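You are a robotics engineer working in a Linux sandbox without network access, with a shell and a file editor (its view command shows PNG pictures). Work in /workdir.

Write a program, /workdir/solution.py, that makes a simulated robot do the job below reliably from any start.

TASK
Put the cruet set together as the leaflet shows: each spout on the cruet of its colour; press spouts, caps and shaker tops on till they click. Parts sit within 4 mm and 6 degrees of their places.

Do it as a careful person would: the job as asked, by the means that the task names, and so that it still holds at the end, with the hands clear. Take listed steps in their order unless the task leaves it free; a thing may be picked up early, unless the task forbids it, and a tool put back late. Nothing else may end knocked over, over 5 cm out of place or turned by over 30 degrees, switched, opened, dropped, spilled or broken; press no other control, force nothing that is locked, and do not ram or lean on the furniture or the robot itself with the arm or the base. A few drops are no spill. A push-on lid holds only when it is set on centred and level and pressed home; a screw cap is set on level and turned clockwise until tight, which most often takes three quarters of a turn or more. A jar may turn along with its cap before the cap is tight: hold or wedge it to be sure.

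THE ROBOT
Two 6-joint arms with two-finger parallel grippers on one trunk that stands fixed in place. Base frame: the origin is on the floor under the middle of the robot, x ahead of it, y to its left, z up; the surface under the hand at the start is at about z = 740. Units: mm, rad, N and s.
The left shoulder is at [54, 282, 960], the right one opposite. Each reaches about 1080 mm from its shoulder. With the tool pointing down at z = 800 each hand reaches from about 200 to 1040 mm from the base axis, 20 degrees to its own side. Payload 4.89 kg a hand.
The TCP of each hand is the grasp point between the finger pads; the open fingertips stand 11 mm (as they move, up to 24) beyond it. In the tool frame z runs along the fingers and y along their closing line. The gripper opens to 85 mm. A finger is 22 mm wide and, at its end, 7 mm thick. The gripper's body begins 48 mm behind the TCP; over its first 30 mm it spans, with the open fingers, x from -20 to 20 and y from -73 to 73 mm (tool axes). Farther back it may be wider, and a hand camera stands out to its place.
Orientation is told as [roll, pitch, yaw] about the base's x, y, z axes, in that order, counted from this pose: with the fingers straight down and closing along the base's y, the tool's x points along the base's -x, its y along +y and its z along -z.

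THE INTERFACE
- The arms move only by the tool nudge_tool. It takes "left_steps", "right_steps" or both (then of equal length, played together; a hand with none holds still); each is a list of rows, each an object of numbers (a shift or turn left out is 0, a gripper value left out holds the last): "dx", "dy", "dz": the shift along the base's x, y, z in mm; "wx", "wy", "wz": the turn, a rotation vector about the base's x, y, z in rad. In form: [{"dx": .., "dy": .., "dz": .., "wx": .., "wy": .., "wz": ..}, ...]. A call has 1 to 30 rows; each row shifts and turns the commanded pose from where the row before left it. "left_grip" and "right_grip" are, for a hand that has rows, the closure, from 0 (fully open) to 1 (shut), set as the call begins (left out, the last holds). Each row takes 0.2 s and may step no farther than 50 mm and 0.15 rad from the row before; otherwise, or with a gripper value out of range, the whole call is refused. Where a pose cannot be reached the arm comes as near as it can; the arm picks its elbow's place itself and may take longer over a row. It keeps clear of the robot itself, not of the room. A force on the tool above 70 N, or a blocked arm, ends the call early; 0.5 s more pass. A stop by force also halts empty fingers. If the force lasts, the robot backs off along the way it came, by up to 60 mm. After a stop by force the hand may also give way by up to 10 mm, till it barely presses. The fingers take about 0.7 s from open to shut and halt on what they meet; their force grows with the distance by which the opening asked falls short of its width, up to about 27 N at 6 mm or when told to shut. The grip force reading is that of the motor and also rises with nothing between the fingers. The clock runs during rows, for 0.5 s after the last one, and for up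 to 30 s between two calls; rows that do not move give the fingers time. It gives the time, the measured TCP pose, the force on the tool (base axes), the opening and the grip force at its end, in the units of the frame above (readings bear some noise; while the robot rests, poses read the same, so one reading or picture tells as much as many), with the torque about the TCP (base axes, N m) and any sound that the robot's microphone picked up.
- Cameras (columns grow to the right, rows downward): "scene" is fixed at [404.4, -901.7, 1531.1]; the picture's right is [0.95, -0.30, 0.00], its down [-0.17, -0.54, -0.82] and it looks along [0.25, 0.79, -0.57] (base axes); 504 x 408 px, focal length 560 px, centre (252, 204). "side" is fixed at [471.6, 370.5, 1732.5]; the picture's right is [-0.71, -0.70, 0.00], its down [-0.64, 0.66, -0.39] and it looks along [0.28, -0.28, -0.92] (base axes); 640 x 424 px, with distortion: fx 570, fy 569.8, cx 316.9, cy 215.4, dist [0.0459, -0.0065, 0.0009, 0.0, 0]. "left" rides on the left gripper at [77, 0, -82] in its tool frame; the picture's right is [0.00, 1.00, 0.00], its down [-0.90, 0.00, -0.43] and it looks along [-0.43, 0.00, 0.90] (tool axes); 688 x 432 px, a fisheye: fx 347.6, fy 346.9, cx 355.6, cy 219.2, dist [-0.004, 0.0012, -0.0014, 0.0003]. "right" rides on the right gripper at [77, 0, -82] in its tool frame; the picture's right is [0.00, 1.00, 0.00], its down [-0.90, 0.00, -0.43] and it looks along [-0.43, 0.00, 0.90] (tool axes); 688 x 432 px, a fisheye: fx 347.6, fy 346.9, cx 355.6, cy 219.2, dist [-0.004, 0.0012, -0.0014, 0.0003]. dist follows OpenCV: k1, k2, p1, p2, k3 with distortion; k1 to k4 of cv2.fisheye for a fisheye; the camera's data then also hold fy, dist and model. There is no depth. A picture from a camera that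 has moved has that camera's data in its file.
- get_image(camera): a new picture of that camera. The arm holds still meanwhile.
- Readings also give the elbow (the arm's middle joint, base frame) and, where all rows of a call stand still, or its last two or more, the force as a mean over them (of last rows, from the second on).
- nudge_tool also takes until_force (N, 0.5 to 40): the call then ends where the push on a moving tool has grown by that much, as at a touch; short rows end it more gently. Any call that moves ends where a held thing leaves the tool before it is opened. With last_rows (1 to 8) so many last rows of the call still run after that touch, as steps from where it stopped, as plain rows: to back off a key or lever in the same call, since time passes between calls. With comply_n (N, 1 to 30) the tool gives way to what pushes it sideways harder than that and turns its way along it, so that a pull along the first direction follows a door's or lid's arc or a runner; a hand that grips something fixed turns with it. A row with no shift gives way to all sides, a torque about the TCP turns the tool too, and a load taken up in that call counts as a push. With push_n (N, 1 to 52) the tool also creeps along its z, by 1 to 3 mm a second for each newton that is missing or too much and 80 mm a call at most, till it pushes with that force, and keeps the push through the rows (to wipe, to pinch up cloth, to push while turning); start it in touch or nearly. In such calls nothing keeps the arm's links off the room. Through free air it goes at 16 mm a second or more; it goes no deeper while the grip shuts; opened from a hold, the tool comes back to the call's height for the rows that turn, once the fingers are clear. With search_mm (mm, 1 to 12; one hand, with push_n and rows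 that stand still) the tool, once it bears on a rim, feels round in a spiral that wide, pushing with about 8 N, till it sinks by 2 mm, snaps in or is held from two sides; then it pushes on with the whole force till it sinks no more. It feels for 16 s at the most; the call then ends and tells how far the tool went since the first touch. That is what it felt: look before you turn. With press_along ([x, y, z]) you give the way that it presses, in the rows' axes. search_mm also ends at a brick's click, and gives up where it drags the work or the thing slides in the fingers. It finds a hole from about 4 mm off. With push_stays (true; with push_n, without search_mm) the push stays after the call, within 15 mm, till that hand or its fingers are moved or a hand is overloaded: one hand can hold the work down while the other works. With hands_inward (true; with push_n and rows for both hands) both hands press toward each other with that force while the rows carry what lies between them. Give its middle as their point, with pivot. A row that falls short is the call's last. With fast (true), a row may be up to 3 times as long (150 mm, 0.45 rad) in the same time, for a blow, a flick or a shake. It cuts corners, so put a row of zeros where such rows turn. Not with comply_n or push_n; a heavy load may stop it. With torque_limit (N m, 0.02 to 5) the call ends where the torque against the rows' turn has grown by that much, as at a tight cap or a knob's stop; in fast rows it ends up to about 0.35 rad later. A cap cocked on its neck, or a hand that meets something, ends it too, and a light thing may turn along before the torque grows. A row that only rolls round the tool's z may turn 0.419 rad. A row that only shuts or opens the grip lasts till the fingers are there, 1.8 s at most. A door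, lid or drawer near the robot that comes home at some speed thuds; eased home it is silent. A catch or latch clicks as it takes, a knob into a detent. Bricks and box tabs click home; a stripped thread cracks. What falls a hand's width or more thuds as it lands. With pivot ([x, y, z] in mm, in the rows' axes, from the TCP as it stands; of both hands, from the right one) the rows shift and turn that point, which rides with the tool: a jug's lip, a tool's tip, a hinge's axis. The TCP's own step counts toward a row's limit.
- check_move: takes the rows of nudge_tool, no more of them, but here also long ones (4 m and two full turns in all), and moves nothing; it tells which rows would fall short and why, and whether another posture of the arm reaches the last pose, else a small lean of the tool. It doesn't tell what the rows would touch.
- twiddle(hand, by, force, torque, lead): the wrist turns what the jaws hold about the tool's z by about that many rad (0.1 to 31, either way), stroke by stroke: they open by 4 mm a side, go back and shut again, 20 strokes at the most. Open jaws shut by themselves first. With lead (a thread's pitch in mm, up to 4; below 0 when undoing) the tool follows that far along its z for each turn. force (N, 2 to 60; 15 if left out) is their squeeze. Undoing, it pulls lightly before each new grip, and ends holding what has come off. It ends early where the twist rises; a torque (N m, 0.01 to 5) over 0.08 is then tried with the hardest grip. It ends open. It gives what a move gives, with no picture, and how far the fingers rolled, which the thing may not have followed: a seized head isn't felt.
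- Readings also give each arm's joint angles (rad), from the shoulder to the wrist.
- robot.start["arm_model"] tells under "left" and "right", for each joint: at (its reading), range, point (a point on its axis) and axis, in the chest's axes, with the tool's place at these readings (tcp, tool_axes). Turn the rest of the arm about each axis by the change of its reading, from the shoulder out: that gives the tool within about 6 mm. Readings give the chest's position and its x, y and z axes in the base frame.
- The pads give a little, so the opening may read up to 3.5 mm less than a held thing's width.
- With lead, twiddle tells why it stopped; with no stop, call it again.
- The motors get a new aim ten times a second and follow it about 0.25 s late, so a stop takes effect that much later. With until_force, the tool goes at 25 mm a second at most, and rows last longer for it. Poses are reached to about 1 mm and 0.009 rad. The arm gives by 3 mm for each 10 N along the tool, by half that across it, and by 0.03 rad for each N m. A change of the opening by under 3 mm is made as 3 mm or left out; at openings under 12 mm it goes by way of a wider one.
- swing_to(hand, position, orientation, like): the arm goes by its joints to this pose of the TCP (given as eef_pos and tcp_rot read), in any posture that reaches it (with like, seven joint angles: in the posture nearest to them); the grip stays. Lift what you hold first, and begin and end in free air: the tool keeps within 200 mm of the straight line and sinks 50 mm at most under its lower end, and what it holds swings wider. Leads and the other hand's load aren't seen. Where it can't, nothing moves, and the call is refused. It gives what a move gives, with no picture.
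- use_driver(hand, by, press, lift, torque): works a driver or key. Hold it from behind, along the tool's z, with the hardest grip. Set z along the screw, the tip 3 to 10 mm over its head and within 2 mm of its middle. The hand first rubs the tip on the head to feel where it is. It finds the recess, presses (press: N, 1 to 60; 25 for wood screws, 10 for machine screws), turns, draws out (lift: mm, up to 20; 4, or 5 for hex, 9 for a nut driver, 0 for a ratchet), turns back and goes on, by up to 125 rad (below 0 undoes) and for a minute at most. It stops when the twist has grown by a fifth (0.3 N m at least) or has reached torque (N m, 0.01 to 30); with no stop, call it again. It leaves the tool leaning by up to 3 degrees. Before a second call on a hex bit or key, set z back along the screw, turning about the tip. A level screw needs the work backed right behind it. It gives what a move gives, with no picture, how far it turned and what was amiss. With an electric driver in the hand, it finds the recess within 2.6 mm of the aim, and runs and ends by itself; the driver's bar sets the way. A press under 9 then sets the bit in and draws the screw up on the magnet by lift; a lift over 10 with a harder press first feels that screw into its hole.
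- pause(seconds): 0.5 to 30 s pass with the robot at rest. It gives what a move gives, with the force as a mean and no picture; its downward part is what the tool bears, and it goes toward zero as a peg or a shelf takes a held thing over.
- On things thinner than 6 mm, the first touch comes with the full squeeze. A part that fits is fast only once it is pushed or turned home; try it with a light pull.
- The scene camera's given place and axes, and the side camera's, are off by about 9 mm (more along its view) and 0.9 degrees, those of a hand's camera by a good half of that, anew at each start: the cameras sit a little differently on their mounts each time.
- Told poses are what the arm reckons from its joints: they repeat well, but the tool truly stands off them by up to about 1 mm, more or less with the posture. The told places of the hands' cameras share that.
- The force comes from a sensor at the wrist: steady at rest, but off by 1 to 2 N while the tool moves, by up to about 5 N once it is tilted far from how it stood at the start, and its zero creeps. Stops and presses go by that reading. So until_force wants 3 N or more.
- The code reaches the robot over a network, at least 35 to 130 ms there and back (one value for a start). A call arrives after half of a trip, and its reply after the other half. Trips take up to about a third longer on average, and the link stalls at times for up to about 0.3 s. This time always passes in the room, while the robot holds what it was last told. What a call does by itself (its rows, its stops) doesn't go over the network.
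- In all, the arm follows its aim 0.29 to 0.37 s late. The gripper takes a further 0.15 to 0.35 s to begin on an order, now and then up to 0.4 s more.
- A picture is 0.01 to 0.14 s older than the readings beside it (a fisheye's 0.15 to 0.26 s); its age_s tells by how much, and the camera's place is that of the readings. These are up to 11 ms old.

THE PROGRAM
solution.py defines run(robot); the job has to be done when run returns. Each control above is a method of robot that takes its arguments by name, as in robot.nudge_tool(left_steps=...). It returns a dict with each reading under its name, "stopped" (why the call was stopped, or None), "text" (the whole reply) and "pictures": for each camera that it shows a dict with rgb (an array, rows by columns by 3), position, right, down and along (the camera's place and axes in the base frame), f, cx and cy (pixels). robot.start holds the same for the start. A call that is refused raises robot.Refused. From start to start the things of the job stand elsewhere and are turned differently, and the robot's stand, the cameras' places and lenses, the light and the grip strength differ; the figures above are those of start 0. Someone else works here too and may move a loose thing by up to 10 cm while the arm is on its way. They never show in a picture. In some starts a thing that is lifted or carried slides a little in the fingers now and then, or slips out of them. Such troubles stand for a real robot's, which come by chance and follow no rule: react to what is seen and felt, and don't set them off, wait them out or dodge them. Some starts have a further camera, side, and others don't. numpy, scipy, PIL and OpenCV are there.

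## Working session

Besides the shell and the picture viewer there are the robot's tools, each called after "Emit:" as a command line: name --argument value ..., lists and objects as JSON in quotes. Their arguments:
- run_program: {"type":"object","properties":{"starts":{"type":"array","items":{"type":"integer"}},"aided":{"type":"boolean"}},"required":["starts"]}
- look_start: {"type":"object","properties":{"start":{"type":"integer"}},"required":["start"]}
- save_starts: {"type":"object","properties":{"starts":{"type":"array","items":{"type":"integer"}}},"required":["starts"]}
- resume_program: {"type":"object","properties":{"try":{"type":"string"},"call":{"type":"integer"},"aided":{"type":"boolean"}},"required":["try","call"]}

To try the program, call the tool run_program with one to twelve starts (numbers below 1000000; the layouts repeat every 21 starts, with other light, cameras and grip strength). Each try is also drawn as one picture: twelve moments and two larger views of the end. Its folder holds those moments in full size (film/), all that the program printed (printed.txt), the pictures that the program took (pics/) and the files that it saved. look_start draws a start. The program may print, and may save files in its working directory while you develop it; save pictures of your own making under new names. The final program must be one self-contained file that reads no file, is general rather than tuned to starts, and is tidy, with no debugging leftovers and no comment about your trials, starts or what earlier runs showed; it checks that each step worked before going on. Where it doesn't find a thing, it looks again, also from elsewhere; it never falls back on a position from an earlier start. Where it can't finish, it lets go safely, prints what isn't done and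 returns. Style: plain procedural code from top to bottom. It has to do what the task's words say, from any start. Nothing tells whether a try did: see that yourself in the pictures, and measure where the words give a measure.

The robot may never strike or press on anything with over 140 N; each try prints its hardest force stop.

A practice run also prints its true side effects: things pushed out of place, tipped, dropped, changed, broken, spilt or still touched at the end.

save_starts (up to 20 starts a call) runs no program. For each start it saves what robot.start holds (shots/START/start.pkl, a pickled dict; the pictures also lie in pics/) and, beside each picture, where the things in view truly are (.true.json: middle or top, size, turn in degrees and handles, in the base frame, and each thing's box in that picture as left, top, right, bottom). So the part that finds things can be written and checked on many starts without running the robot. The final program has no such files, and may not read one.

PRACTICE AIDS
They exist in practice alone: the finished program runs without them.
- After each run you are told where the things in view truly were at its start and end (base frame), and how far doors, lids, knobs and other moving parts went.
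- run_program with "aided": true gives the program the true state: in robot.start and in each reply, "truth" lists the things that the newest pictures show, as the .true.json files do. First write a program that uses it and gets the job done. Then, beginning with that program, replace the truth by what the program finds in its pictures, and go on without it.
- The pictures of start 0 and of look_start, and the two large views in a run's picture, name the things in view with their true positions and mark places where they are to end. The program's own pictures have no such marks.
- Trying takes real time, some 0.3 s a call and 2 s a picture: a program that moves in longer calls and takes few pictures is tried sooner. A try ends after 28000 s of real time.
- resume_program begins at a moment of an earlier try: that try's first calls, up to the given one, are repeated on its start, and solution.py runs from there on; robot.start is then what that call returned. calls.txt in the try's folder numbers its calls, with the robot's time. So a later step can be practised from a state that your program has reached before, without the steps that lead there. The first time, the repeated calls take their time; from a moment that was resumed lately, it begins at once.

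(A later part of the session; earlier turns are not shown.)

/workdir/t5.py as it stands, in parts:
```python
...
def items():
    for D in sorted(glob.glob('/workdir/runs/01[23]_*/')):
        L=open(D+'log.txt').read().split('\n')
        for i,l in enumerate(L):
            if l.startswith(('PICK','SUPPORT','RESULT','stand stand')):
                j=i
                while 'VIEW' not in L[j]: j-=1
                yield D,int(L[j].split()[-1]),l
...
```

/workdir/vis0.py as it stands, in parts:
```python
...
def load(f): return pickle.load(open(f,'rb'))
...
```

```bash
cd /workdir && sed -n 1,330p src/e_hands.py
```

```text
# ---------------------------------------------------------------- taking hold

def hand_points(opening):
    """Points on the fingers, the gripper's body, the camera and the wrist, in the tool frame."""
    boxes = [(box, 5) for box in hand_boxes(opening)[::3]] + [(box, 9) for box in hand_boxes(opening)]
    boxes += [((-20, 20, -45, 45, -78, -48), 14), ((-40, 40, -45, 45, -160, -78), 20),
              ((55, 105, -24, 24, -120, -70), 12), ((-45, 45, -45, 45, -290, -160), 30)]
    grids = [np.meshgrid(*[np.linspace(a, b, int((b - a) / step) + 2) for a, b in np.reshape(box, (3, 2))])
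             for box, step in boxes]
    return np.vstack([np.reshape(grid, (3, -1)).T for grid in grids])


def room_for(points, place, axes, others):
    """How far these points of the hand stay from other things, and those behind the fingers from the table."""
    world = place + points @ axes.T
    extent = np.linalg.norm((world - place)[:, :2], axis=1).max() + 30
    gaps = [distance_to(other, world).min() for other in others
            if other['shape'] != 'tray' and apart(other['place'], place) < radius_of(other['shape']) + extent]
    above = world[world[:, 2] > state['stand']['place'][2] + 7]
    gaps += [distance_to(other, above).min() + 1 for other in others if other['shape'] == 'tray']
    return min(gaps + [world[points[:, 2] < -20, 2].min() - TRAY_FLOOR - 8])


def grasp_place(part, axes, along=0.0):
    """Where the TCP has to be to hold an upright part with the tool at these axes."""
    height, width = GRIPS[part['shape']][:2]
    tips = part['place'] + along * part['axes'][:, 0] + (height + 11 * abs(axes[2, 0])) * UP
    return tips - fingertip(width) * axes[:, 2]


def seat_for(step, support, yaw=0.0):
    return thing(step['shape'], support['place'] + support['axes'] @ step['foot'],
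                 support['axes'] @ spin(step.get('yaw', 0.0) + yaw))


def support_of(step):
    return state['stand'] if step['on'] == 'stand' else next(part for part in seated() if part['name'] == step['on'])


def plan_grasp(part, step):
    """Chooses a hold that suits both the part's place and its seat. None if the arm does not reach them."""
    shape, support = part['shape'], support_of(step)
    yaws = np.arange(0, 2 * np.pi - 0.01, np.pi if shape in DIVIDERS else np.pi / 12)
    turns = np.arange(0, 2 * np.pi - 0.01, PERIOD[shape] or np.pi / 12)
    now = posture(state['place'], state['axes'])[1]

    def poses(item, pitch, along, rise):
        result = {}
        for k, yaw in enumerate(yaws):
            axes = item['axes'] @ tool_axes(yaw, pitch)
            place = grasp_place(item, axes, along)
            if reachable(place, axes) and reachable(place + rise * UP, axes, 808):
                result[k] = place, axes, posture(place, axes)[1]
        return result

    plans = []
    for pitch in (0, 0.15, 0.3, 0.45) + ((-0.15, -0.3) if len(yaws) > 2 else ()):
        for along in (0, 54, -54) if shape == 'long' else [0]:
            takes = poses(part, pitch, along, 50)
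            puts = {}
            for turned in turns:
                if PERIOD[shape] or not puts:
                    puts[turned] = poses(seat_for(step, support, turned), pitch, along, 60)
                for k, take in takes.items():
                    put = puts[turned].get(k) if PERIOD[shape] else puts[0].get((k + round(turned * 12 / np.pi)) % 24)
                    if put:
                        cost = (4 * abs(pitch) - 1.5 * min(pitch, 0) + abs(along) / 20 + 0.25 * abs(take[2] - now)
                                + 0.4 * abs(put[2] - take[2]) + 0.1 * abs(put[2]))
                        plans.append((cost, dict(yaw=yaws[k], pitch=pitch, along=along, turn=turned), take, put))
    wide, narrow = hand_points(GRIPS[shape][2]), hand_points(GRIPS[shape][1] + 8)
    rooms, best = {}, (np.inf, None)
    for cost, plan, take, put in sorted(plans, key=lambda plan: plan[0]):
        if cost > best[0]:
            break
        for pose, points, others in ((take, wide, known(part)), (put, narrow, known(support if shape in LIDS else part))):
            if id(pose) not in rooms:
                rooms[id(pose)] = room_for(points, *pose[:2], others)
            cost += max(0, 5 - rooms[id(pose)]) ** 2 / 6
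        if cost < best[0]:
            best = cost, dict(plan, cost=cost)
    return best[1]


def forget(part):
    state['loose'] = [other for other in state['loose'] if other is not part]
    state['last seen'] = part['place']


def pick_up(part, plan):
    """Goes over the part, measures it there and takes it. Tells whether it is held."""
    shape = part['shape']
    height, width, wide, _ = GRIPS[shape]
    down = height_of(shape) - height
    axes = part['axes'] @ tool_axes(plan['yaw'], plan['pitch'])
    hover = grasp_place(part, axes, plan['along']) + (down + 22) * UP
    if shape in DIVIDERS:
        hover += 50 * axes[:, 1] * np.sign(axes[:, 1] @ (state['shoulder'] - hover))
    forget(part)
    if not travel(hover, axes, clear_height(), still=3, **grip(wide)):
        return False
    view = look()
    found = measure(view, part, 5, known(), (-0.06, -0.03, 0, 0.03, 0.06) if PERIOD[shape] else [0])
    #log 'PICK', show(found), found['place'] - part['place']
    if found['score'] < 0.18:
        return False
    axes = found['axes'] @ tool_axes(plan['yaw'], plan['pitch'])
    place = grasp_place(found, axes, plan['along'])
    move((place + (down + 8) * UP, axes), step=25, still=2)
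    if move((place + (down + 3) * UP, axes), (place, axes), step=8, still=1, until_force=8):
        set_opening(0)
        if abs(opening() - width) < 4:
            offset = axes.T @ (found['place'] - measured_pose()[0]) * [1, 0, 1]
            state['held'] = dict(found, place=offset, axes=axes.T @ found['axes'], turn=plan['turn'])
            shift(14 * UP, step=7)
            return bool(state['held'])
        set_opening(wide)
    shift(50 * UP)
    return False


def in_hand(view):
    """A list of what the fingers hold, in the base frame."""
    held = state['held']
    return [dict(held, place=view['tcp'] + view['tool'] @ held['place'], axes=view['tool'] @ held['axes'],
                 pivot=view['tcp'] + 14 * view['tool'][:, 2])] if held else []


def note_held(view, found):
    if found['score'] > 0.17:
        tool = view['tool']
        state['held'].update(place=tool.T @ (found['place'] - view['tcp']), axes=tool.T @ found['axes'])


def measure_divider(view, play):
    """Measures how far the held divider has slid lengthwise, which its ends show, and how it lies across."""
    expected = in_hand(view)[0]
    points, ways = outline(view, expected)
    ends = np.abs(ways[:, 1]) > 0.9
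    slides = np.arange(-play, play + 0.1, 0.25)
    shifts = slides[:, None] * expected['axes'][:, 0]
    scores = edge_score(view, expected, points[ends], ways[ends], shifts) - 0.03 * (slides / play) ** 2 if ends.any() else 0
    guess = dict(expected, place=expected['place'] + shifts[np.argmax(scores - 1e-6 * slides ** 2)])
    found = fit([view], guess, [0.4, 0.5, 0.7, 0, 0, 0.006], frame=expected['axes'])
    #log 'HELD', '%.2f n %d' % (found['score'], found['count']), (found['place'] - expected['place']) @ expected['axes'], 'yaw', np.degrees(yaw_of(expected['axes'].T @ found['axes'])).round(2)
    note_held(view, found)


def slid_pose(view, expected, tilts, sideways):
    """The best fit of the held part as it may have slid up or down, twisted, tilted and slid sideways in the pads."""
    tool = view['tool']
    frame = np.c_[np.cross(tool[:, 1], UP), tool[:, 1], UP]
    slides = np.array([[x, 0, z] for x in sideways for z in np.arange(-12, 8.1, 1.0)])
    twists = np.arange(-0.24, 0.25, 0.04) if PERIOD[expected['shape']] else [0]
    best = (-np.inf, expected)
    for tilt in tilts:
        rotation = turn(tilt * tool[:, 1])
        for twist in twists:
            guess = dict(expected, place=expected['pivot'] + rotation @ (expected['place'] - expected['pivot']),
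                         axes=rotation @ expected['axes'] @ spin(twist))
            points, ways = outline(view, guess, step=2.5)
            if len(points) >= 12:
                scores = edge_score(view, guess, points, ways, slides @ frame.T, 1.3)
                scores -= 0.006 * np.abs(slides).sum(1) + 0.1 * abs(twist) + 0.3 * abs(tilt)
                if scores.max() > best[0]:
                    best = scores.max(), dict(guess, place=guess['place'] + frame @ slides[scores.argmax()])
    return fit([view], best[1], [0.4, 0.3, 1, 0, 0.004, 0.02 * (len(twists) > 1)], frame=frame)


def measure_held(view, in_doubt):
    """Measures how a bottle or lid sits between the pads. A large slide has to show clearly to be believed."""
    expected = in_hand(view)[0]
    foot = min(SOLIDS[expected['shape']], key=lambda solid: abs(2 * solid[2] - view['opening']))[0]
    tips = (view['tcp'] + fingertip(view['opening']) * view['tool'][:, 2] - expected['place'])[2]
    if foot > 10 and tips < foot:
        expected['place'] = expected['place'] - (foot + 4 - tips) * UP
        note_held(view, dict(expected, score=1))
        #log 'NOTE narrower hold', view['opening']
    found = slid_pose(view, expected, [0], [0])
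    if in_doubt or found['score'] < 0.2:
        free = slid_pose(view, expected, np.arange(-0.24, 0.25, 0.06), np.arange(-6, 6.1, 0.75))
        if free['score'] > max(0.25, 1.15 * found['score'] + 0.04):
            found = free
    #log 'HELD', '%.2f n %d' % (found['score'], found['count']), view['tool'].T @ (found['place'] - expected['place']), np.degrees(Rotation.from_matrix(view['tool'].T @ found['axes'] @ state['held']['axes'].T).as_rotvec()).round(1)
    note_held(view, found)


def tool_for(seat):
    """The tool's pose that brings the held part to this pose."""
    axes = seat['axes'] @ state['held']['axes'].T
    return seat['place'] - axes @ state['held']['place'], axes


def let_go():
    """Opens the fingers a little and lifts them clear."""
    shape = state['held']['shape']
    state['held'] = None
    set_opening(max(GRIPS[shape][1], opening()) + 8)
    move((state['place'] + 12 * UP, state['axes']), (drawn_in(state['place'] + 48 * UP, state['axes']), state['axes']),
         step=20, still=3)


# ---------------------------------------------------------------- standing fallen parts up

def room_at(part, others):
    """How much more room a part has round it than it needs to stand level and to be taken again."""
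    rims = rims_of(part)
    gaps = [np.abs(beside(tray, rims)).min() - 8 for name, tray in state['trays'].items() if name == 'teal']
    gaps += [beside(tray, rims).min() - 8 for name, tray in state['trays'].items() if name == 'grey']
    gaps += [distance_to(other, rims).min() - 22 for other in others if other['shape'] not in HOLLOWS]
    return min(gaps + [beside(state['stand'], rims).min() - 30])


def set_down(pitch):
    """Puts the held part on a free spot of the table or of the teal tray, with the tool at this pitch."""
    held, others = state['held'], known() + [state['easel']]
    options = []
    for yaw in np.arange(0, 2 * np.pi, np.pi / 6):
        axes = tool_axes(yaw, pitch)
        low = (rims_of(held) @ axes.T)[:, 2].min()
        for spot_ in [on_floor(on_table(x, y)) for x in range(-120, 121, 30) for y in range(-390, 391, 30)]:
            place = at_height(spot_ - axes @ middle_of(held), spot_[2] - low)
            if reachable(place, axes, 760) and reachable(at_height(place, 950), axes):
                cost = (abs(apart(place, state['shoulder']) - 600) / 200 + 0.3 * abs(posture(place, axes)[1])
                        + (held['shape'] in LIDS and not tray_under(spot_)))
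                options.append((cost, place, axes))
    points, best = hand_points(opening() + 10), (-np.inf, state['place'], state['axes'])
    for _, place, axes in sorted(options, key=lambda option: option[0]):
        room = room_at(dict(held, place=place + axes @ held['place'], axes=axes @ held['axes']), others)
        if room > best[0]:
            best = max(best, (min(room, room_for(points, place, axes, others) - 3), place, axes), key=lambda b: b[0])
        if best[0] > 0:
            break
    _, place, axes = best
    #log 'SETDOWN', round(best[0], 1), place, angles_of(place, axes), posture(place, axes)
    travel(place + 25 * UP, axes, clear_height() + 40)
    if state['held']:
        move((place - 12 * UP, axes), step=5, until_force=6)
        state['last seen'] = on_floor(place + axes @ middle_of(held))
    if state['held']:
        let_go()


def plan_rescue(part):
    """Chooses a hold on a fallen part, and the pitch at which it will stand, or else lie in a better place."""
    shape = part['shape']
    _, top, _, half, _ = SOLIDS[shape][0]
    width = top if shape in DIVIDERS else 2 * half
    holds = [(tool_axes(0, 0, side * np.pi / 2) @ spin(flip) @ turn([0, pitch, 0]), 0.0, 0.0)
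             for side in (1, -1) for flip in (0, np.pi) for pitch in (0, 0.3, -0.3)] if shape in DIVIDERS else []
    for angle in np.arange(-3.15, 3.1, 0.15) if not holds else []:
        pitch = np.clip(angle, -0.6, 1.1)
        stands = abs(angle - pitch) < (0.45 if shape in LIDS else 0.15)
        pitch = pitch if stands else angle - np.sign(angle) * np.pi / 2
        if -0.61 < pitch < 1.11:
            holds += [(tool_axes(twist, angle), pitch, 0.5 * pitch ** 2 + (2 * abs(angle - pitch) if stands else 4))
                      for twist in np.arange(0, 2 * np.pi - 0.01, PERIOD[shape] or np.pi / 12)]
    middle = part['place'] + (17 if shape in DIVIDERS else 0.6 * top) * part['axes'][:, 2]
    floor = on_floor(middle)[2]
    others, best = known(part) + [state['easel']], (np.inf, None)
    for hold, pitch, cost in holds:
        axes = part['axes'] @ hold
        tips = middle + (6 if shape in LIDS else 10) * axes[:, 2]
        tips -= axes[:, 2] * max(0, floor + 0.5 + np.abs(axes[2, :2]) @ [11.5, width / 2 + 8] - tips[2]) / max(0.3, -axes[2, 2])
        place = tips - fingertip(width) * axes[:, 2]
        cost += 4 * (1 + axes[2, 2]) + 30 * axes[2, 1] ** 2
        if axes[2, 2] < -0.35 and cost < best[0] and reachable(place, axes) and reachable(place + 50 * UP, axes):
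            for wide in (width + 20, width + 10):
                total = cost + max(0, 3 - room_for(hand_points(wide), place, axes, others)) ** 2 / 4 + 5 / (wide - width)
                if total < best[0]:
                    best = total, dict(place=place, axes=axes, pitch=pitch, width=width, wide=wide, cost=total)
    return best[1]


def change_to_faces():
    """The right hand holds the divider by its end while the left one changes its hold from the edges to the faces."""
    held, first, second = state['held'], tool_axes(0, 0, np.pi / 4), tool_axes(np.pi / 2, -np.pi / 4)
    inward, top = second[:, 2], -second[:, 0]
    flat = max((first @ turn([0, -np.pi / 2, 0]) @ spin(yaw) for yaw in (0, np.pi)),
               key=lambda axes: -top @ axes @ held['axes'][2])
    travel(*tool_for(thing(held['shape'], HANDOVER - 17 * flat[:, 2], flat)), HANDOVER[2], still=1)
    if not state['held']:
        return
    state['held'] = None
    end = HANDOVER - (SOLIDS[held['shape']][0][2] - 22 + fingertip(6)) * inward
    axes = tool_axes(*np.sign(state['axes'][1, 0]) * np.array([-np.pi / 2, -np.pi / 4]))
    take_hand('right')
    move((end - 55 * inward, first), **grip(45))
    move((end, first), step=12, until_force=10)
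    set_opening(0)
    if opening() > 3:
        take_hand('left')
        set_opening(55)
        move((HANDOVER + 85 * top, axes))
        take_hand('right')
        send([np.r_[0, 0, 0, Rotation.from_matrix(second @ first.T).as_rotvec() / 12]] * 12)
        take_hand('left')
        move((HANDOVER + (4 + fingertip(6)) * top, axes), step=12, until_force=10, **grip(35))
        set_opening(0)
        held = dict(held, place=np.array([0, 0, 21 + fingertip(6)]), axes=POINTING_DOWN)
        take_hand('right')
    set_opening(30)
    shift(-60 * inward)
    move((PARKING, tool_axes(0)))
    take_hand('left')
    state['held'] = held if opening() > 3 else None


def stand_up(part):
    """Takes a fallen part and sets it down on a free spot: upright, or turned as far as one hold allows."""
    plan = plan_rescue(part)
    forget(part)
    #log 'RESCUE', plan and (plan['place'], angles_of(plan['place'], plan['axes']), {k: round(v, 2) for k, v in plan.items() if np.ndim(v) == 0})
    if not plan:
        return
    place, axes = plan['place'], plan['axes']
    if travel(at_height(place, rims_of(part)[:, 2].max() + 45), axes, clear_height() + 40, **grip(plan['wide'])):
        move((place, axes), step=8, until_force=7)
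        set_opening(0)
        if abs(opening() - plan['width']) < 5:
            offset = axes.T @ (part['place'] - measured_pose()[0])
            offset[1] -= (axes.T @ (middle_of(part) - measured_pose()[0]))[1]
            state['held'] = dict(part, place=offset, axes=axes.T @ part['axes'])
        else:
            set_opening(plan['wide'])
    shift(30 * UP, step=10)
    if state['held'] and part['shape'] in DIVIDERS:
        change_to_faces()
    if state['held']:
```

```bash
cd /workdir && sed -n 330,610p src/e_hands.py
```

```text
    if state['held']:
        set_down(plan['pitch'])


# ---------------------------------------------------------------- putting parts in

def press(force, lowest):
    """Presses down harder and harder, till a click, this force or this height, then eases off."""
    idle = reading('wrist_force')[2]
    for _ in range(15):
        push = reading('wrist_force')[2] - idle
        #log 'PRESS', round(push, 1), round(reading('eef_pos')[2] - lowest, 1), state['clicked']
        if state['clicked'] or push > force or reading('eef_pos')[2] < lowest:
            break
        shift(-np.clip(0.5 * (force - push), 3, 8 if push < 4 else 3) * UP, step=4)
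    if state['place'][2] < reading('eef_pos')[2] - 2:
        move((at_height(state['place'], reading('eef_pos')[2] - 0.5), state['axes']))


def hover_by(seat):
    """Takes the held part over its seat, a lid a little aside so that it does not hide its neck."""
    shape = seat['shape']
    place, axes = tool_for(seat)
    place = place + (GRIPS[shape][3] + play_of(seat)) * UP
    if shape in LIDS:
        place = at_height(place - (SOLIDS[shape][0][2] + 12) * heading(yaw_of(axes)), max(place[2], clear_height() - 4))
    travel(drawn_in(place, axes), axes, clear_height() if apart(state['place'], place) > 100 else place[2], still=3)


def show_end(seat):
    """Holds a divider over the stand so that the camera sees its end against the stand's floor."""
    held, half = state['held'], SOLIDS[seat['shape']][0][2]
    end = held['place'] + held['axes'] @ [half * np.sign(held['axes'][0, 0]), 0, 17]
    for tilt in (0, -0.15, 0.15, -0.3, 0.3, -0.45):
        axes = tool_for(seat)[1] @ turn([0, tilt, 0])
        ray = axes @ (end - CAMERA_PLACE)
        behind = seat['place'] + (half - 30) * heading(yaw_of(axes))
        place = behind + ray * (65 + 2 * half * abs(tilt)) / ray[2] - axes @ end
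        if reachable(place, axes, 808):
            break
    travel(drawn_in(place, axes), axes, clear_height() if apart(state['place'], place) > 120 else place[2], still=3)


def aim_at_seat(step, in_doubt):
    """Hovers by the seat with the part, and measures the part and what is to carry it. Gives the seat, or None."""
    shape, turned = step['shape'], state['held']['turn']
    for _ in range(3):
        if shape in DIVIDERS:
            show_end(seat_for(step, state['stand'], turned))
            if state['held']:
                measure_divider(look(), 8 if in_doubt else 4)
        if state['held']:
            hover_by(seat_for(step, support_of(step), turned))
        if not state['held']:
            break
        view = look()
        if shape not in DIVIDERS:
            measure_held(view, in_doubt)
        if shape in LIDS:
            support = support_of(step)
            found = measure(view, support, 3, known(support) + in_hand(view))
            #log 'SUPPORT', show(found), found['place'] - support['place']
            if found['score'] > 0.15:
                return seat_for(step, found, turned)
        seen = follow_stand(view)
        if not state['held']:
            break
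        if seen and shape not in LIDS and apart(view['tcp'], reading('eef_pos')) < 2:
            return seat_for(step, state['stand'], turned)
    return None


def level_on_rim(step):
    """Presses the held divider on the stand's wall that runs the same way. This sets it level between the pads."""
    wall = (np.sign(step['foot'][0]) * 87, 0, 46)
    if step['shape'] == 'long':
        wall = (0, 59 * np.sign(state['stand']['axes'][:, 1] @ (state['shoulder'] - state['stand']['place'])), 46)
    rim = seat_for(dict(step, foot=wall), state['stand'], state['held']['turn'])
    place, axes = tool_for(rim)
    travel(place + 30 * UP, axes, place[2] + 35)
    if not move((place - 14 * UP, axes), step=4, until_force=9) and state['held']:
        #log 'LEVEL', reading('eef_pos') - place
        state['held']['place'] = state['held']['place'] - (reading('eef_pos')[2] - place[2]) * UP @ axes


def put_in(step):
    """Lowers the held part lightly into its seat. Gives the seat with how far short of it the part is, or None."""
    shape, depth = step['shape'], GRIPS[step['shape']][3]
    spacing = 0.7 if shape in DIVIDERS else 1.2
    for tries, aside in enumerate(((0, 0), (0, 0), (1, 0), (-1, 0), (0, 1), (0, -1))):
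        seat = aim_at_seat(step, tries > 0)
        if seat is None:
            return None
        place, axes = tool_for(seat)
        place = place + spacing * seat['axes'] @ [*aside, 0]
        state['clicked'] = False
        move((at_height(place, state['place'][2]), axes), (place + (depth + 9) * UP, axes),
             (place + (depth + 5) * UP, axes), step=15, still=2)
        move((place + (depth + 2) * UP, axes), (place - 5 * UP, axes), step=3.5, until_force=4)
        #log 'TOUCH', step['name'], (reading('eef_pos')[2] - place[2]).round(1), reading('eef_pos') - place
        #log-truth step
        short = reading('eef_pos')[2] - place[2]
        if state['held'] and (shape in LIDS or 1.5 < short < 10):
            press(11 if shape == 'cap' and short < 4 else 7, place[2] - 3)
        if not state['held']:
            return None
        short = reading('eef_pos')[2] - place[2]
        if state['clicked'] or short < 5.5:
            return dict(seat, short=short)
        move((at_height(state['place'], place[2] + depth + 10), axes), step=12)
        if shape in DIVIDERS and state['held']:
            level_on_rim(step)
        if not state['held']:
            return None
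    return None


def check_seated(seat):
    """Looks at the part in its seat, if need be from a second side. Gives it as it was found there, or None."""
    for yaw in (None, 1.2):
        view = look() if yaw is None else look_at(middle_of(seat), 170, yaw)
        found = measure(view, seat, 2, [] if seat['shape'] in DIVIDERS else known())
        #log 'RESULT', show(found), found['place'] - seat['place']
        if found['score'] > 0.15:
            return found
    return None


def press_home(part):
    """Presses on a part's top with shut fingers, a lid till it clicks. Gives how far short of its seat it stays."""
    lid = part['shape'] in LIDS
    top = part['place'] + (height_of(part['shape']) + 1.3 * lid) * UP
    axes = tool_axes(yaw_of(state['axes'] @ POINTING_DOWN))
    if not reachable(top + 50 * UP, axes):
        axes = state['axes']
    edge = 9 * np.clip(axes[2, 0] / 0.14, -1, 1) * axes[:, 0]
    place = top + edge - fingertip(0) * axes[:, 2] + 2 * abs(axes[2, 0]) * UP
    move((at_height(place, state['place'][2]), axes), still=2, **grip(12 * (part['shape'] == 'bottle')))
    move((place + 14 * UP, axes), step=15)
    move((place + 3 * UP, axes), step=5, until_force=6)
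    press(34 if lid else 12, place[2] - 8)
    short = reading('eef_pos')[2] - place[2]
    #log 'PRESSED', state['clicked'], round(short, 1)
    move((drawn_in(place + 28 * UP, axes), axes))
    return short


# ---------------------------------------------------------------- the grey tray

def slide_tray(distance):
    """Pinches the grey tray by its near rim and slides it toward the robot, or back."""
    tray = state['trays']['grey']
    back = tray['axes'][:, 1] * np.sign(tray['axes'][:, 1] @ (tray['place'] - state['shoulder']))
    rim = tray['place'] - 148 * back + 7 * UP
    axes = min((tool_axes(np.arctan2(back[1], back[0]) + side * np.pi / 2) for side in (1, -1)),
               key=lambda axes: abs(posture(rim, axes)[1]))
    place = rim + fingertip(4) * UP
    travel(place + 22 * UP, axes, clear_height(), **grip(22))
    pinched = move((place, axes), step=8, until_force=5)
    if pinched:
        set_opening(0)
        pinched = 2 < opening() < 7
        if pinched:
            start = state['place']
            shift(-distance * back, step=10, still=1)
            by = at_height(state['place'] - start, 0)
            for item in [part for part in state['loose'] if tray_under(part['place']) is tray] + [tray]:
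                item['place'] = item['place'] + by
            state['slid'] -= by @ back
        set_opening(20)
    shift(40 * UP)


def put_tray_back():
    for yaw in (0, 0.9, -0.9):
        if abs(state['slid']) > 15:
            follow_tray('grey', [look_at(state['trays']['grey']['place'], 330, yaw)])
            slide_tray(-state['slid'])


def bring_within_reach():
    """Slides the grey tray nearer, as far as that gives a better hold of the dividers and keeps clear of the stand."""
    tray, stand = state['trays']['grey'], state['stand']
    back = tray['axes'][:, 1] * np.sign(tray['axes'][:, 1] @ (tray['place'] - state['shoulder']))
    dividers = [part for part in state['loose'] if part['shape'] in DIVIDERS and tray_under(part['place']) is tray]
    corners = stand['place'] + ring(8, 93, 65, 0, 8)[0] @ stand['axes'].T
    costs = {}
    for distance in range(0, 140, 10):
        if distance and distance_to(dict(tray, place=tray['place'] - distance * back), corners).min() < 6:
            break
        plans = [plan_grasp(dict(part, place=part['place'] - distance * back), still_wanted(part['shape'])[0])
                 for part in dividers]
        costs[distance] = sum(plan['cost'] if plan else 20 for plan in plans) + distance / 30 + 3 * bool(distance)
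    distance = min(costs, key=costs.get)
    #log 'SLIDE', distance, np.array(list(costs.values()))
    if distance:
        slide_tray(distance + 4)


# ---------------------------------------------------------------- the job

def do_step(step):
    """Fetches a part and seats it, beginning anew if it is lost or sits badly. Tells whether it is in its seat."""
    for _ in range(9):
        part = loose_part(step)
        if part and not upright(part):
            stand_up(part)
            continue
        plan = part and plan_grasp(part, step)
        if not plan:
            return False
        #log 'PLAN', plan
        seat = pick_up(part, plan) and put_in(step)
        if not seat:
            if state['held']:
                set_down(plan['pitch'])
            continue
        let_go()
        state['last seen'] = on_floor(seat['place'])
        found, short = check_seated(seat), seat['short']
        home = state['clicked'] if step['shape'] in LIDS else short < 1.5
        for _ in range(2):
            if found and not home:
                short = press_home(found)
                home = state['clicked'] if step['shape'] in LIDS else -5 < short < 2.5
        if home or (found and -5 < short < 2.5):
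            stand, found = state['stand'], found or seat
            state['seated'].append(thing(step['shape'], (found['place'] - stand['place']) @ stand['axes'],
                                         stand['axes'].T @ found['axes'], name=step['name'], home=home))
            del state['last seen']
            return True
        if found and short > 0:
            state['loose'].append(dict(found, place=found['place'] + short * UP, colour=step.get('colour'),
                                       shade=part['shade']))
    return False


def report():
    """Looks the set over from two sides and prints what is not done."""
    views = [look_at(state['stand']['place'] + 80 * UP, 230, yaw) for yaw in (1.0, 0)]
    parts = {part['name']: part for part in seated()}
    faults = {'Not done': [step['name'] for step in STEPS if step['name'] not in parts],
              'In place, but no click was heard': [name for name, part in parts.items() if not part['home']],
              'Not seen in its place at the end': [name for name, part in parts.items() if part['shape'] in LIDS and max(
                  measure(view, part, 3, known(part))['score'] for view in views) < 0.13]}
    for fault, names in faults.items():
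        if names:
            print(f"{fault}: {', '.join(names)}.")
    if not any(faults.values()):
        print('The cruet set is put together.')


def run(robot):
    state.update(robot=robot, reply=robot.start, mount=np.zeros(6), held=None, clicked=False, stand=None, trays={},
                 loose=[], seated=[], shades={}, searches=0, slid=0.0)
    take_hand('right')
    move((PARKING, tool_axes(0)))
    take_hand('left')
    if not find_stand(robot):
        print('Nothing is done: the stand was not found.')
        return
    find_trays()
    lay_out_table()
    if state['trays']:
        for name, shapes in TRAYS.items():
            survey(state['trays'][name]['place'], shapes)
        bring_within_reach()
    for step in STEPS:
        #log '=====', step['name']
        if not do_step(step):
            break
        if step['shape'] == 'long':
            put_tray_back()
    #log '=====', 'end'
    put_tray_back()
    report()
```

```bash
cd /workdir && cat build.py hooks.py exp7.py drops.py summ.py dev.py; ls runs | tr '\n' ' '
```

```text
import sys,glob,re
def source(dev):
    out=[];skip=False
    for f in sorted(glob.glob('/workdir/src/*.py')):
        for l in open(f):
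            t=l.strip(); ind=l[:len(l)-len(l.lstrip())]
            if t=='#if dev': skip=not dev
            elif t=='#endif': skip=False
            elif skip: pass
            elif t.startswith('#log-truth '): out+=[f'{ind}logtruth({t[11:]})\n']*dev
            elif t.startswith('#log '): out+=[f'{ind}log({t[5:]})\n']*dev
            else: out.append(l)
    return ''.join(out)
if __name__=='__main__':
    src=source(len(sys.argv)>1)
    for f in sys.argv[1:]: src+=open('/workdir/'+f).read()
    open('/workdir/solution.py','w').write(src.rstrip('\n')+'\n')
    compile(src,'s','exec')

# ---- DEV HOOKS
import pickle as _pk, time as _tm, copy as _cp
np.set_printoptions(precision=2,suppress=True,linewidth=250)
_LOG=open('log.txt','w'); _N={'v':0,'c':0}
def log(*a): print(re_.sub(r'np.float\d+\(([^)]*)\)',lambda m:'%.2f'%float(m[1]),' '.join(map(str,a))),file=_LOG,flush=True)
import re as re_
def _snap(): return {k:v for k,v in state.items() if k not in('robot','reply')}
_send=send
def send(rows,**o):
    ok=_send(rows,**o); r=state['reply']; h=state['hand']; _N['c']+=(len(rows)+29)//30
    extra=[l for l in r['text'].split('\n') if not l.startswith(('t:','left_','right_','chest','left joints','right joints','stops so far'))]
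    ex=' | '.join(extra).replace("the force on the tool changed by as much as was asked; the commanded pose now lies on the row's line, as far along as the tool got",'TOUCH').replace(' (left hand)','')
    d=np.sum(rows,0); o={k:round(v,2) if isinstance(v,float) else v for k,v in o.items()}
    log(f"  #{_N['c']} {'R ' if h=='right' else ''}t={r['t']} n={len(rows)} d={np.round(d[:3],1)} {o if o else ''} p={r[h+'_eef_pos']} F={r[h+'_wrist_force']} w={r[h+'_gripper_width']} {ex}".replace(', ',','))
    return ok
_look=look
def look():
    v=_look(); _N['v']+=1; _N['c']+=1
    d={k:x for k,x in v.items() if k not in('image','rgb','clear')}; d['mount']=state['mount']; d['truth']=state['reply'].get('truth'); d['state']=_snap(); d['call']=_N['c']
    _pk.dump(d,open(f"v{_N['v']:03d}.pkl",'wb')); cv2.imwrite(f"v{_N['v']:03d}.png",v['rgb'][:,:,::-1])
    v['n']=_N['v']
    log(f"  #{_N['c']} VIEW {_N['v']}")
    return v
def logtruth(step):
    h=state['held']
    if h:
        p,ax=measured_pose(); e=dict(h,place=p+ax@h['place'],axes=ax@h['axes'])
        for t in state['reply'].get('truth',[]):
            if np.linalg.norm(np.array(t['centre'])-middle_of(e))<11: log('   TRUTH',t['name'],t['centre'],t['yaw'],'tilt',t['tilt'],'off',ax.T@(t['centre']-middle_of(e)))
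def show(f): return f"{f['shape']} {f['place']} yaw {np.degrees(yaw_of(f['axes'])):.1f} score {f['score']:.2f} n {f.get('count')}"

# practice harness: opens the fingers on the way to the seat at the first try of some steps
_pick=pick_up; _DROPPED=set(); _rng=None
def _truth(shape,p):
    keys={'short':'short','long':'long','cap':'spout cap','spout':'cruet spout','top':'shaker top'}
    return [(t['name'][:12],t['centre'],t['tilt']) for t in state['reply'].get('truth',[]) if (keys[shape] in t['name'] if shape in keys else t['name'].endswith(('cruet','shaker'))) and (t['tilt']>3 or apart(t['centre'],p)<60)]
def pick_up(part,plan):
    global _rng
    if _rng is None: _rng=np.random.default_rng(int(abs(state['stand']['place'][0])*10))
    ok=_pick(part,plan); step=STEPS[len(state['seated'])] if 'cur' not in state else state['cur']
    if ok and step['name'] not in _DROPPED and step['name'] in DROPS:
        _DROPPED.add(step['name'])
        h=clear_height(); f=_rng.uniform(0.15,0.95); seat=seat_for(step,support_of(step))
        goal=state['place']+f*(seat['place']-state['place'])
        travel(drawn_in(at_height(goal,h),state['axes']),state['axes'],h)
        held=state['held']; state['held']=None; p=reading('eef_pos')
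        shift(at_height(seat['place']-p,0)*0.15,**grip(GRIPS[step['shape']][1]+6)); send([np.zeros(6)]*3)
        state['last seen']=at_height(reading('eef_pos'),TABLE); log('DROP',round(f,2),p)
        return False
    return ok
_survey=survey
def survey(centre,shapes,missing=None):
    _survey(centre,shapes,missing)
    if missing: log('SURVEYED',centre,_truth(missing[0],centre))
_do=do_step
def do_step(step):
    state['cur']=step
    if step['on']!='stand' and step['on'] not in [p['name'] for p in state['seated']]: return True
    if not _do(step): log('FAILED',step['name'])
    return True
DROPS=['short divider 2','long divider','white bottle','black shaker top','yellow bottle','brown spout','red spout','blue spout cap','red spout cap']
import sys,re
# drops.py RUN START [step] : what happened after each injected drop
L=open(f'/workdir/runs/{sys.argv[1]}_start{sys.argv[2]}/log.txt').read().split('\n')
def tidy(l):
    l=re.sub(r'array\(|\)|np\.\w+\(|\'','',l); l=re.sub(r'(\d+\.\d\d)\d+',r'\1',l); l=re.sub(r'(\d\d\d)\.\d*',r'\1',l)
    return re.sub(r'\s+',' ',l).replace('[ ','[').replace(' ]',']').replace(', ',',')
on=False;name='';view='';loose=[];n=0
for l in L:
    if l.startswith('====='): name=l[6:]; on=False; n=0; shape=[v for k,v in {'short':'short','long':'long','cap':'cap','top':'top','spout':'spout','bottle':'bottle','end':'end'}.items() if k in name][0]
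    if len(sys.argv)>3 and name not in sys.argv[3:]: continue
    if l.startswith(('DROP','LOST')) and not on: on=True; print('==',name,tidy(l)); continue
    if not on: continue
    m=re.match(r'  #(\d+) VIEW (\d+)',l)
    if m: view=f'v{m[2]}#{m[1]}'
    if l.startswith('LOOSE') and f' {shape} [' in l and (shape not in('bottle','spout') or l.split()[1] in name): loose.append(tidy(re.sub(r' n \d+| yaw \S+| \[[^\[]*$','',l[6:]).replace('None ','').replace(shape+' ','')))
    elif l.startswith('SURVEYED'):
        n+=1
        if n<=(12 if len(sys.argv)>3 else 4): print(' ',view,[x for x in loose if not x.endswith('tilt 0') or len(loose)==1] or f'{len(loose)} upright','truth',tidy(l[l.index(']')+1:])[:110])
        loose=[]
    elif l.startswith(('RESCUE','SETDOWN','FAILED','LOST','TOUCH','PICK')) and n<=(12 if len(sys.argv)>3 else 4): print('  ',tidy(re.sub(r'\(np.float64.*|\(\d.*\)$','',l) if l.startswith('SETDOWN') else l)[:130 if l.startswith('RES') else 70])
    elif 'stopped' in l and 'TOUCH' not in l or 'thud' in l or 'reach' in l: print('  !',tidy(l)[:200])
import sys,re,glob
# one line per start: only the unusual things
for D in sorted(glob.glob('/workdir/runs/%s_*/'%sys.argv[1])):
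    L=open(D+'log.txt').read().split('\n'); steps=[];cur=None
    for l in L:
        if l.startswith('====='): cur=[l[6:],[]]; steps.append(cur)
        elif cur: cur[1].append(l)
    out=[]
    for name,ls in steps:
        picks=[l for l in ls if l.startswith('PICK')]; touch=[l.split('[')[0].split()[-1] for l in ls if l.startswith('TOUCH')]
        notes=[]
        if len(picks)!=1: notes.append('picks '+','.join(re.search(r'score (\S+)',l)[1] for l in picks))
        if len(touch)!=1: notes.append('touch '+','.join(touch))
        notes+=['LOST' for l in ls if l.startswith('LOST')]+['noclick' for l in ls if l.startswith('PRESSED False') and 'divider' not in name and 'bottle' not in name]
        notes+=['restand' for l in ls if l.startswith('stand again')][:1]+['resurvey' for l in ls if l.startswith('LOOSE')][:1]+['thud' for l in ls if 'thud' in l]
        notes+=['FORCE' for l in ls if 'stopped' in l and 'TOUCH' not in l and 'left the tool' not in l]+['reach' for l in ls if 'out of reach' in l][:1]
        notes+=['low '+l.split()[0]+re.search(r'score (\S+)',l)[1] for l in ls if l.startswith(('RESULT','SUPPORT')) and float(re.search(r'score (\S+)',l)[1])<0.17]
        notes+=[l for l in ls if l.startswith('NOTE')]
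        if notes and name!='end': out.append(name+': '+' '.join(notes))
    print(D.split('_')[-1][5:-1],'|',len(steps),'|','; '.join(out),'|',open(D+'printed.txt').read().strip()[:150])
import glob,pickle,json,os,numpy as np,cv2
from build import source as _src
def source(): return _src(True)
def log(*a): print(*a)
G={'__name__':'sol'}
G['log']=lambda *a: VERB[0] and print(*a)
VERB=[True]
G['show']=lambda f: f"{f['shape']} {f['place']} yaw {np.degrees(G['yaw_of'](f['axes'])):.1f} score {f['score']:.2f} n {f.get('count')}"
exec(compile(source(),'sol','exec'),G)
globals().update({k:v for k,v in G.items() if not k.startswith('__')})
state['mount']=np.zeros(6)
def oldview(f):
    p=pickle.load(open(f,'rb'));l=p['last']
    return make_view({k:v for k,v in p.items() if k not in('last','reply')},l['left_eef_pos'],l['left_gripper_width'])
def draw(view,things,scale=2,mask=False,crop=None):
    im=cv2.resize(view['rgb'],None,fx=scale,fy=scale,interpolation=cv2.INTER_CUBIC)
    if mask:
        m=cv2.resize(clear_mask(view),None,fx=scale,fy=scale)>.5
        cs,_=cv2.findContours(m.astype(np.uint8),cv2.RETR_LIST,cv2.CHAIN_APPROX_NONE);cv2.drawContours(im,cs,-1,(0,255,0),1)
    for t in things:
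        pts,_=outline(view,t,t.get('others',()))
        for u in project(view,t['place']+pts@t['axes'].T): cv2.circle(im,tuple(np.round(((u+.5)*scale-.5)*16).astype(int)),14,(255,0,255),-1,cv2.LINE_AA,4)
    if crop is not None:
        c=np.round(project(view,crop[0])*scale).astype(int);h=crop[1]*scale
        im=cv2.getRectSubPix(im,(2*h,2*h),(float(c[0]),float(c[1])))
    return im
def sheet(ims,cols,out='/workdir/v/a.png'):
    h=max(i.shape[0] for i in ims);w=max(i.shape[1] for i in ims)
    W=np.zeros((h*((len(ims)+cols-1)//cols),w*cols,3),np.uint8)
    for k,i in enumerate(ims): W[k//cols*h:k//cols*h+i.shape[0],k%cols*w:k%cols*w+i.shape[1]]=i
    cv2.imwrite(out,W[:,:,::-1])
def lastrun(start=None): return sorted(glob.glob('/workdir/runs/*_start'+('*' if start is None else str(start))))[-1]+'/'
def loadview(D,n):
    d=pickle.load(open(f'{D}v{n:03d}.pkl','rb'));d['rgb']=cv2.imread(f'{D}v{n:03d}.png')[:,:,::-1].copy()
    d['image']=with_strong_hues(d['rgb']);d['n']=n
    return d
np.set_printoptions(precision=2,suppress=True,linewidth=170)

def shot(k,cam):
    s=pickle.load(open(f'/workdir/shots/{k}/start.pkl','rb'))
    return make_view(s['pictures'][cam],s[cam+'_eef_pos'],85.2)
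SH={'stand':'stand','short':'short','long':'long','spout cap':'cap','spout':'spout','cruet':'bottle','shaker':'bottle'}
def shape_of(name): return [v for k,v in SH.items() if k in name][0]
def truths(k):
    T={}
    for f in glob.glob(f'/workdir/shots/{k}/pics/*.true.json'):
        for t in json.load(open(f))['things']: T[(t['name'],tuple(t['centre']))]=thing(shape_of(t['name']),[*t['centre'][:2],t['foot_top_z'][0]],spin(np.radians(t['yaw'])),name=t['name'])
    return list(T.values())
002_start0 003_start6 004_start6 005_start0 006_start0 007_start0 008_start1 008_start10 008_start11 008_start12 008_start13 008_start15 008_start4 008_start5 008_start6 008_start9 009_start1 009_start13 009_start6 010_start1 010_start13 010_start6 011_start21 011_start22 011_start23 011_start24 011_start25 011_start26 011_start28 011_start29 011_start30 011_start31 011_start32 011_start33 012_start22 012_start23 012_start24 012_start29 012_start32 012_start33 013_start34 013_start35 013_start36 013_start37 013_start38 013_start39 013_start40 013_start44 013_start47 013_start48 013_start49 013_start52 014_start47 015_start47 016_start35 016_start37 016_start47 016_start49 017_start34 017_start36 017_start44 018_start37 018_start42 018_start43 018_start45 018_start46 018_start47 018_start48 018_start50 019_start53 019_start55 
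```

```bash
cd /workdir && python3 build.py && python3 -c "import solution" && wc solution.py && grep -n "log" solution.py | head
```

```text
 1488  9579 74301 solution.py
24:# Colours as the logarithms of red to green, of blue to green and of brightness to that of the whole picture.
470:    return np.log(np.stack([red / green, blue / green, brightness], axis=-1))
728:    """The logarithm of red to green on the greenest quarter of a tray's floor."""
732:    return np.percentile(np.log(red / green), 25)
```

Emit:
run_program --starts '[56,57]'

```text
start 56: the program ran to its end; ended at 593 s after 356 calls; force stops 0; side effects: none; picture: runs/020_start56/film.png
truly, at the start (base frame, mm): marble cruet stand middle [486.0, 563.0, 763.0], turned -24.0 degrees; short divider middle [449.0, 879.0, 761.0], turned -95.0 degrees; short divider middle [504.0, 874.0, 761.0], turned -95.0 degrees; long divider middle [559.0, 869.0, 761.0], turned -95.0 degrees; brown soy cruet middle [527.0, 369.0, 788.0], turned -90.0 degrees; blue vinegar cruet middle [527.0, 289.0, 788.0], turned -90.0 degrees; yellow patis cruet middle [536.0, 221.0, 788.0], turned 110.0 degrees; red ketchup cruet middle [447.0, 369.0, 788.0], turned -90.0 degrees; square salt shaker middle [447.0, 289.0, 788.0], turned -90.0 degrees; square pepper shaker middle [446.0, 209.0, 788.0], turned -90.0 degrees; brown cruet spout middle [309.0, 189.0, 760.0], turned -109.0 degrees; white spout cap middle [348.0, 963.0, 752.0], turned -95.0 degrees; blue cruet spout middle [342.0, 377.0, 760.0], turned -90.0 degrees; white spout cap middle [344.0, 913.0, 752.0], turned -95.0 degrees; yellow cruet spout middle [378.0, 205.0, 760.0], turned 128.0 degrees; white spout cap middle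 [339.0, 863.0, 752.0], turned -95.0 degrees
truly, at the end (base frame, mm): marble cruet stand middle [486.0, 563.0, 763.0], turned -24.0 degrees; short divider middle [512.0, 552.0, 769.0], turned -115.0 degrees; short divider middle [461.0, 574.0, 769.0], turned -115.0 degrees; long divider middle [487.0, 563.0, 769.0], turned 155.0 degrees; brown soy cruet middle [526.0, 514.0, 796.0], turned -114.0 degrees; blue vinegar cruet middle [424.0, 562.0, 796.0], turned -25.0 degrees; yellow patis cruet middle [549.0, 565.0, 796.0], turned 155.0 degrees; red ketchup cruet middle [448.0, 612.0, 796.0], turned -24.0 degrees; square salt shaker middle [498.0, 589.0, 796.0], turned -24.0 degrees; square pepper shaker middle [475.0, 537.0, 796.0], turned -24.0 degrees; brown cruet spout middle [526.0, 514.0, 844.0], turned -116.0 degrees; white spout cap middle [448.0, 612.0, 858.0], turned -119.0 degrees; blue cruet spout middle [424.0, 562.0, 844.0], turned -82.0 degrees; white spout cap middle [549.0, 565.0, 858.0], turned -135.0 degrees; yellow cruet spout middle [549.0, 565.0, 844.0], turned 178.0 degrees; white spout cap middle [424.0, 562.0, 858.0], turned -120.0 degrees
The cruet set is put together.

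start 57: the program ran to its end; ended at 597 s after 371 calls; force stops 0; side effects: none; picture: runs/020_start57/film.png
truly, at the start (base frame, mm): marble cruet stand middle [787.0, -67.0, 763.0], turned 146.0 degrees; short divider middle [959.0, 182.0, 761.0], turned -157.0 degrees; short divider middle [981.0, 131.0, 761.0], turned -157.0 degrees; long divider middle [1003.0, 81.0, 761.0], turned -157.0 degrees; brown soy cruet middle [689.0, -219.0, 788.0], turned -134.0 degrees; blue vinegar cruet middle [633.0, -277.0, 788.0], turned -134.0 degrees; yellow patis cruet middle [594.0, -342.0, 788.0], turned -134.0 degrees; red ketchup cruet middle [631.0, -164.0, 788.0], turned -134.0 degrees; square salt shaker middle [576.0, -221.0, 788.0], turned -134.0 degrees; square pepper shaker middle [518.0, -261.0, 788.0], turned 132.0 degrees; brown cruet spout middle [480.0, -169.0, 760.0], turned -134.0 degrees; white spout cap middle [985.0, 311.0, 752.0], turned -157.0 degrees; blue cruet spout middle [561.0, -86.0, 760.0], turned -134.0 degrees; white spout cap middle [939.0, 291.0, 752.0], turned -157.0 degrees; yellow cruet spout middle [440.0, -211.0, 760.0], turned -134.0 degrees; white spout cap middle [893.0, 271.0, 752.0], turned -157.0 degrees
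truly, at the end (base frame, mm): marble cruet stand middle [787.0, -67.0, 763.0], turned 146.0 degrees; short divider middle [809.0, -83.0, 769.0], turned -124.0 degrees; short divider middle [763.0, -51.0, 769.0], turned -125.0 degrees; long divider middle [787.0, -67.0, 769.0], turned 145.0 degrees; brown soy cruet middle [817.0, -122.0, 796.0], turned -124.0 degrees; blue vinegar cruet middle [725.0, -59.0, 796.0], turned -124.0 degrees; yellow patis cruet middle [849.0, -76.0, 796.0], turned -126.0 degrees; red ketchup cruet middle [757.0, -13.0, 796.0], turned -125.0 degrees; square salt shaker middle [803.0, -45.0, 796.0], turned -124.0 degrees; square pepper shaker middle [771.0, -90.0, 796.0], turned 147.0 degrees; brown cruet spout middle [817.0, -122.0, 844.0], turned -154.0 degrees; white spout cap middle [757.0, -13.0, 858.0], turned -176.0 degrees; blue cruet spout middle [725.0, -59.0, 844.0], turned -124.0 degrees; white spout cap middle [849.0, -76.0, 858.0], turned -177.0 degrees; yellow cruet spout middle [849.0, -76.0, 844.0], turned -111.0 degrees; white spout cap middle [724.0, -59.0, 858.0], turned 169.0 degrees
The cruet set is put together.
```

View /workdir/runs/020_start56/film.png

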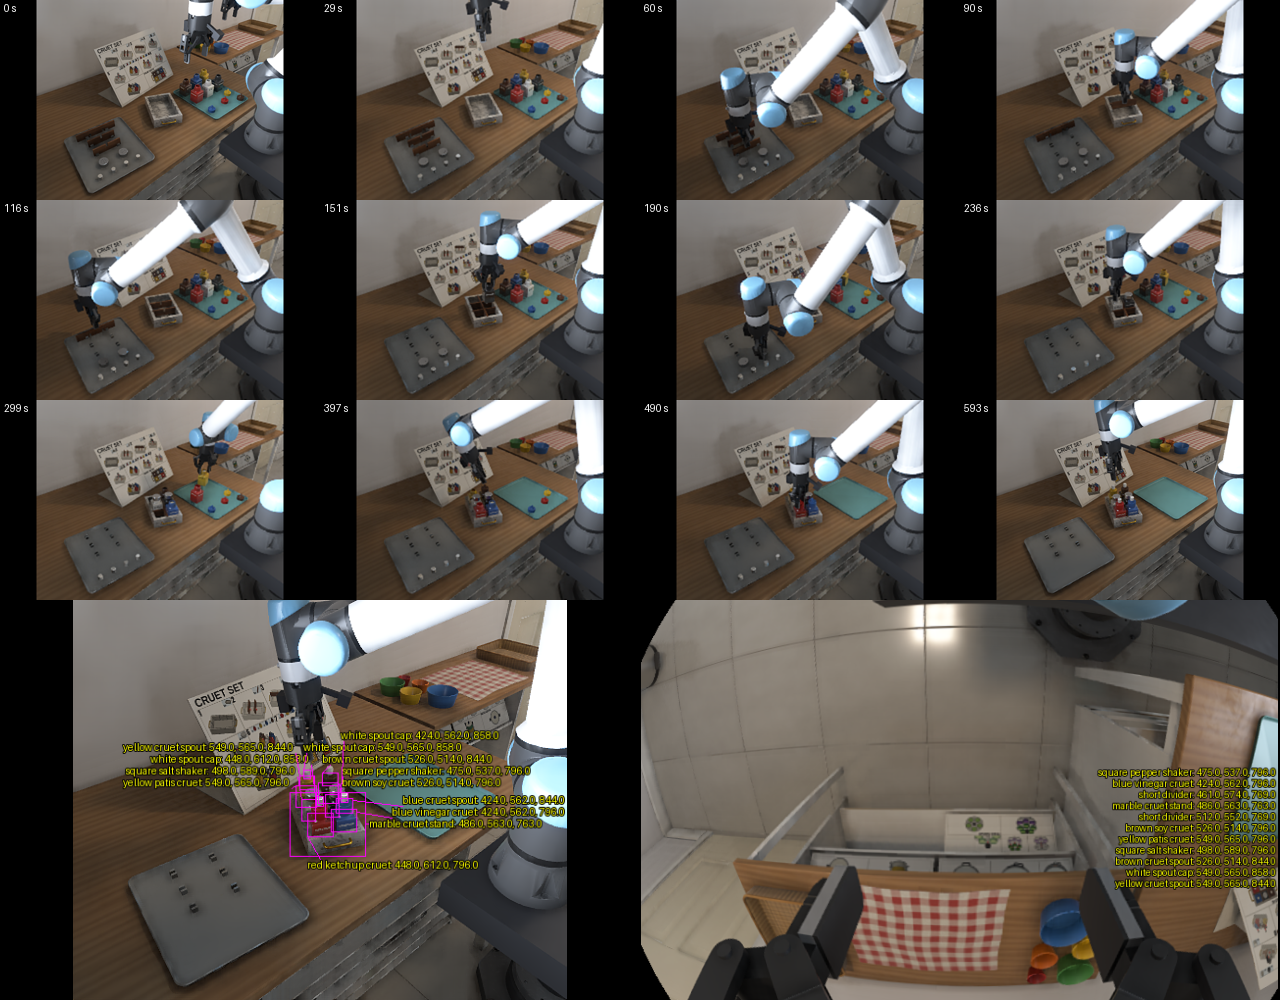

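```bash
cd /workdir && cp solution.py solution_0020.py && cp -r src src_0020 && ls runs/020_start56 runs/020_start56/film | head -40
```

```text
runs/020_start56:
calls.txt
film
film.png
pics
printed.txt
solution.py

runs/020_start56/film:
00_0s.png
01_29s.png
02_60s.png
03_90s.png
04_116s.png
05_151s.png
06_190s.png
07_236s.png
08_299s.png
09_397s.png
10_490s.png
11_593s.png
```

```bash
cd /workdir && ls start0/pics shots/0/pics v | head -80; python3 -c "
import json
d=json.load(open('shots/0/pics/'+[f for f in __import__('os').listdir('shots/0/pics') if f.endswith('scene.true.json')][0]))
print({k:v for k,v in d.items() if k!='things'})
for t in d['things'][:6]: print(t)
"
```

```text
shots/0/pics:
000_left.json
000_left.png
000_left.true.json
000_right.json
000_right.png
000_right.true.json
000_scene.json
000_scene.png
000_scene.true.json
000_side.json
000_side.png
000_side.true.json

start0/pics:
000_left.json
000_left.png
000_right.json
000_right.png
000_scene.json
000_scene.png
000_side.json
000_side.png

v:
a.png
b.png
left0.png
right0.png
scene0.png
scene1.png
side0.png
{'time_s': 0.0}
{'name': 'marble cruet stand', 'centre': [794.0, 96.0, 763.0], 'size': [228.0, 130.0, 46.0], 'yaw': 143.0, 'tilt': 0, 'foot_top_z': [740.0, 786.0], 'box': [234, 179, 332, 239]}
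{'name': 'short divider', 'centre': [974.0, 265.0, 761.0], 'size': [112.0, 6.0, 34.0], 'yaw': -129.0, 'tilt': 0, 'foot_top_z': [744.0, 778.0], 'box': [316, 145, 330, 176]}
{'name': 'short divider', 'centre': [1017.0, 231.0, 761.0], 'size': [112.0, 6.0, 34.0], 'yaw': -129.0, 'tilt': 0, 'foot_top_z': [744.0, 778.0], 'box': [337, 148, 350, 180]}
{'name': 'long divider', 'centre': [1060.0, 196.0, 761.0], 'size': [168.0, 6.0, 34.0], 'yaw': -129.0, 'tilt': 0, 'foot_top_z': [744.0, 778.0], 'box': [356, 147, 372, 190]}
{'name': 'brown soy cruet', 'centre': [726.0, -127.0, 788.0], 'size': [47.0, 47.0, 88.0], 'yaw': -136.0, 'tilt': 0, 'foot_top_z': [744.0, 832.0], 'box': [275, 245, 305, 292]}
{'name': 'blue vinegar cruet', 'centre': [669.0, -183.0, 788.0], 'size': [47.0, 47.0, 88.0], 'yaw': -136.0, 'tilt': 0, 'foot_top_z': [744.0, 832.0], 'box': [256, 270, 289, 319]}
```

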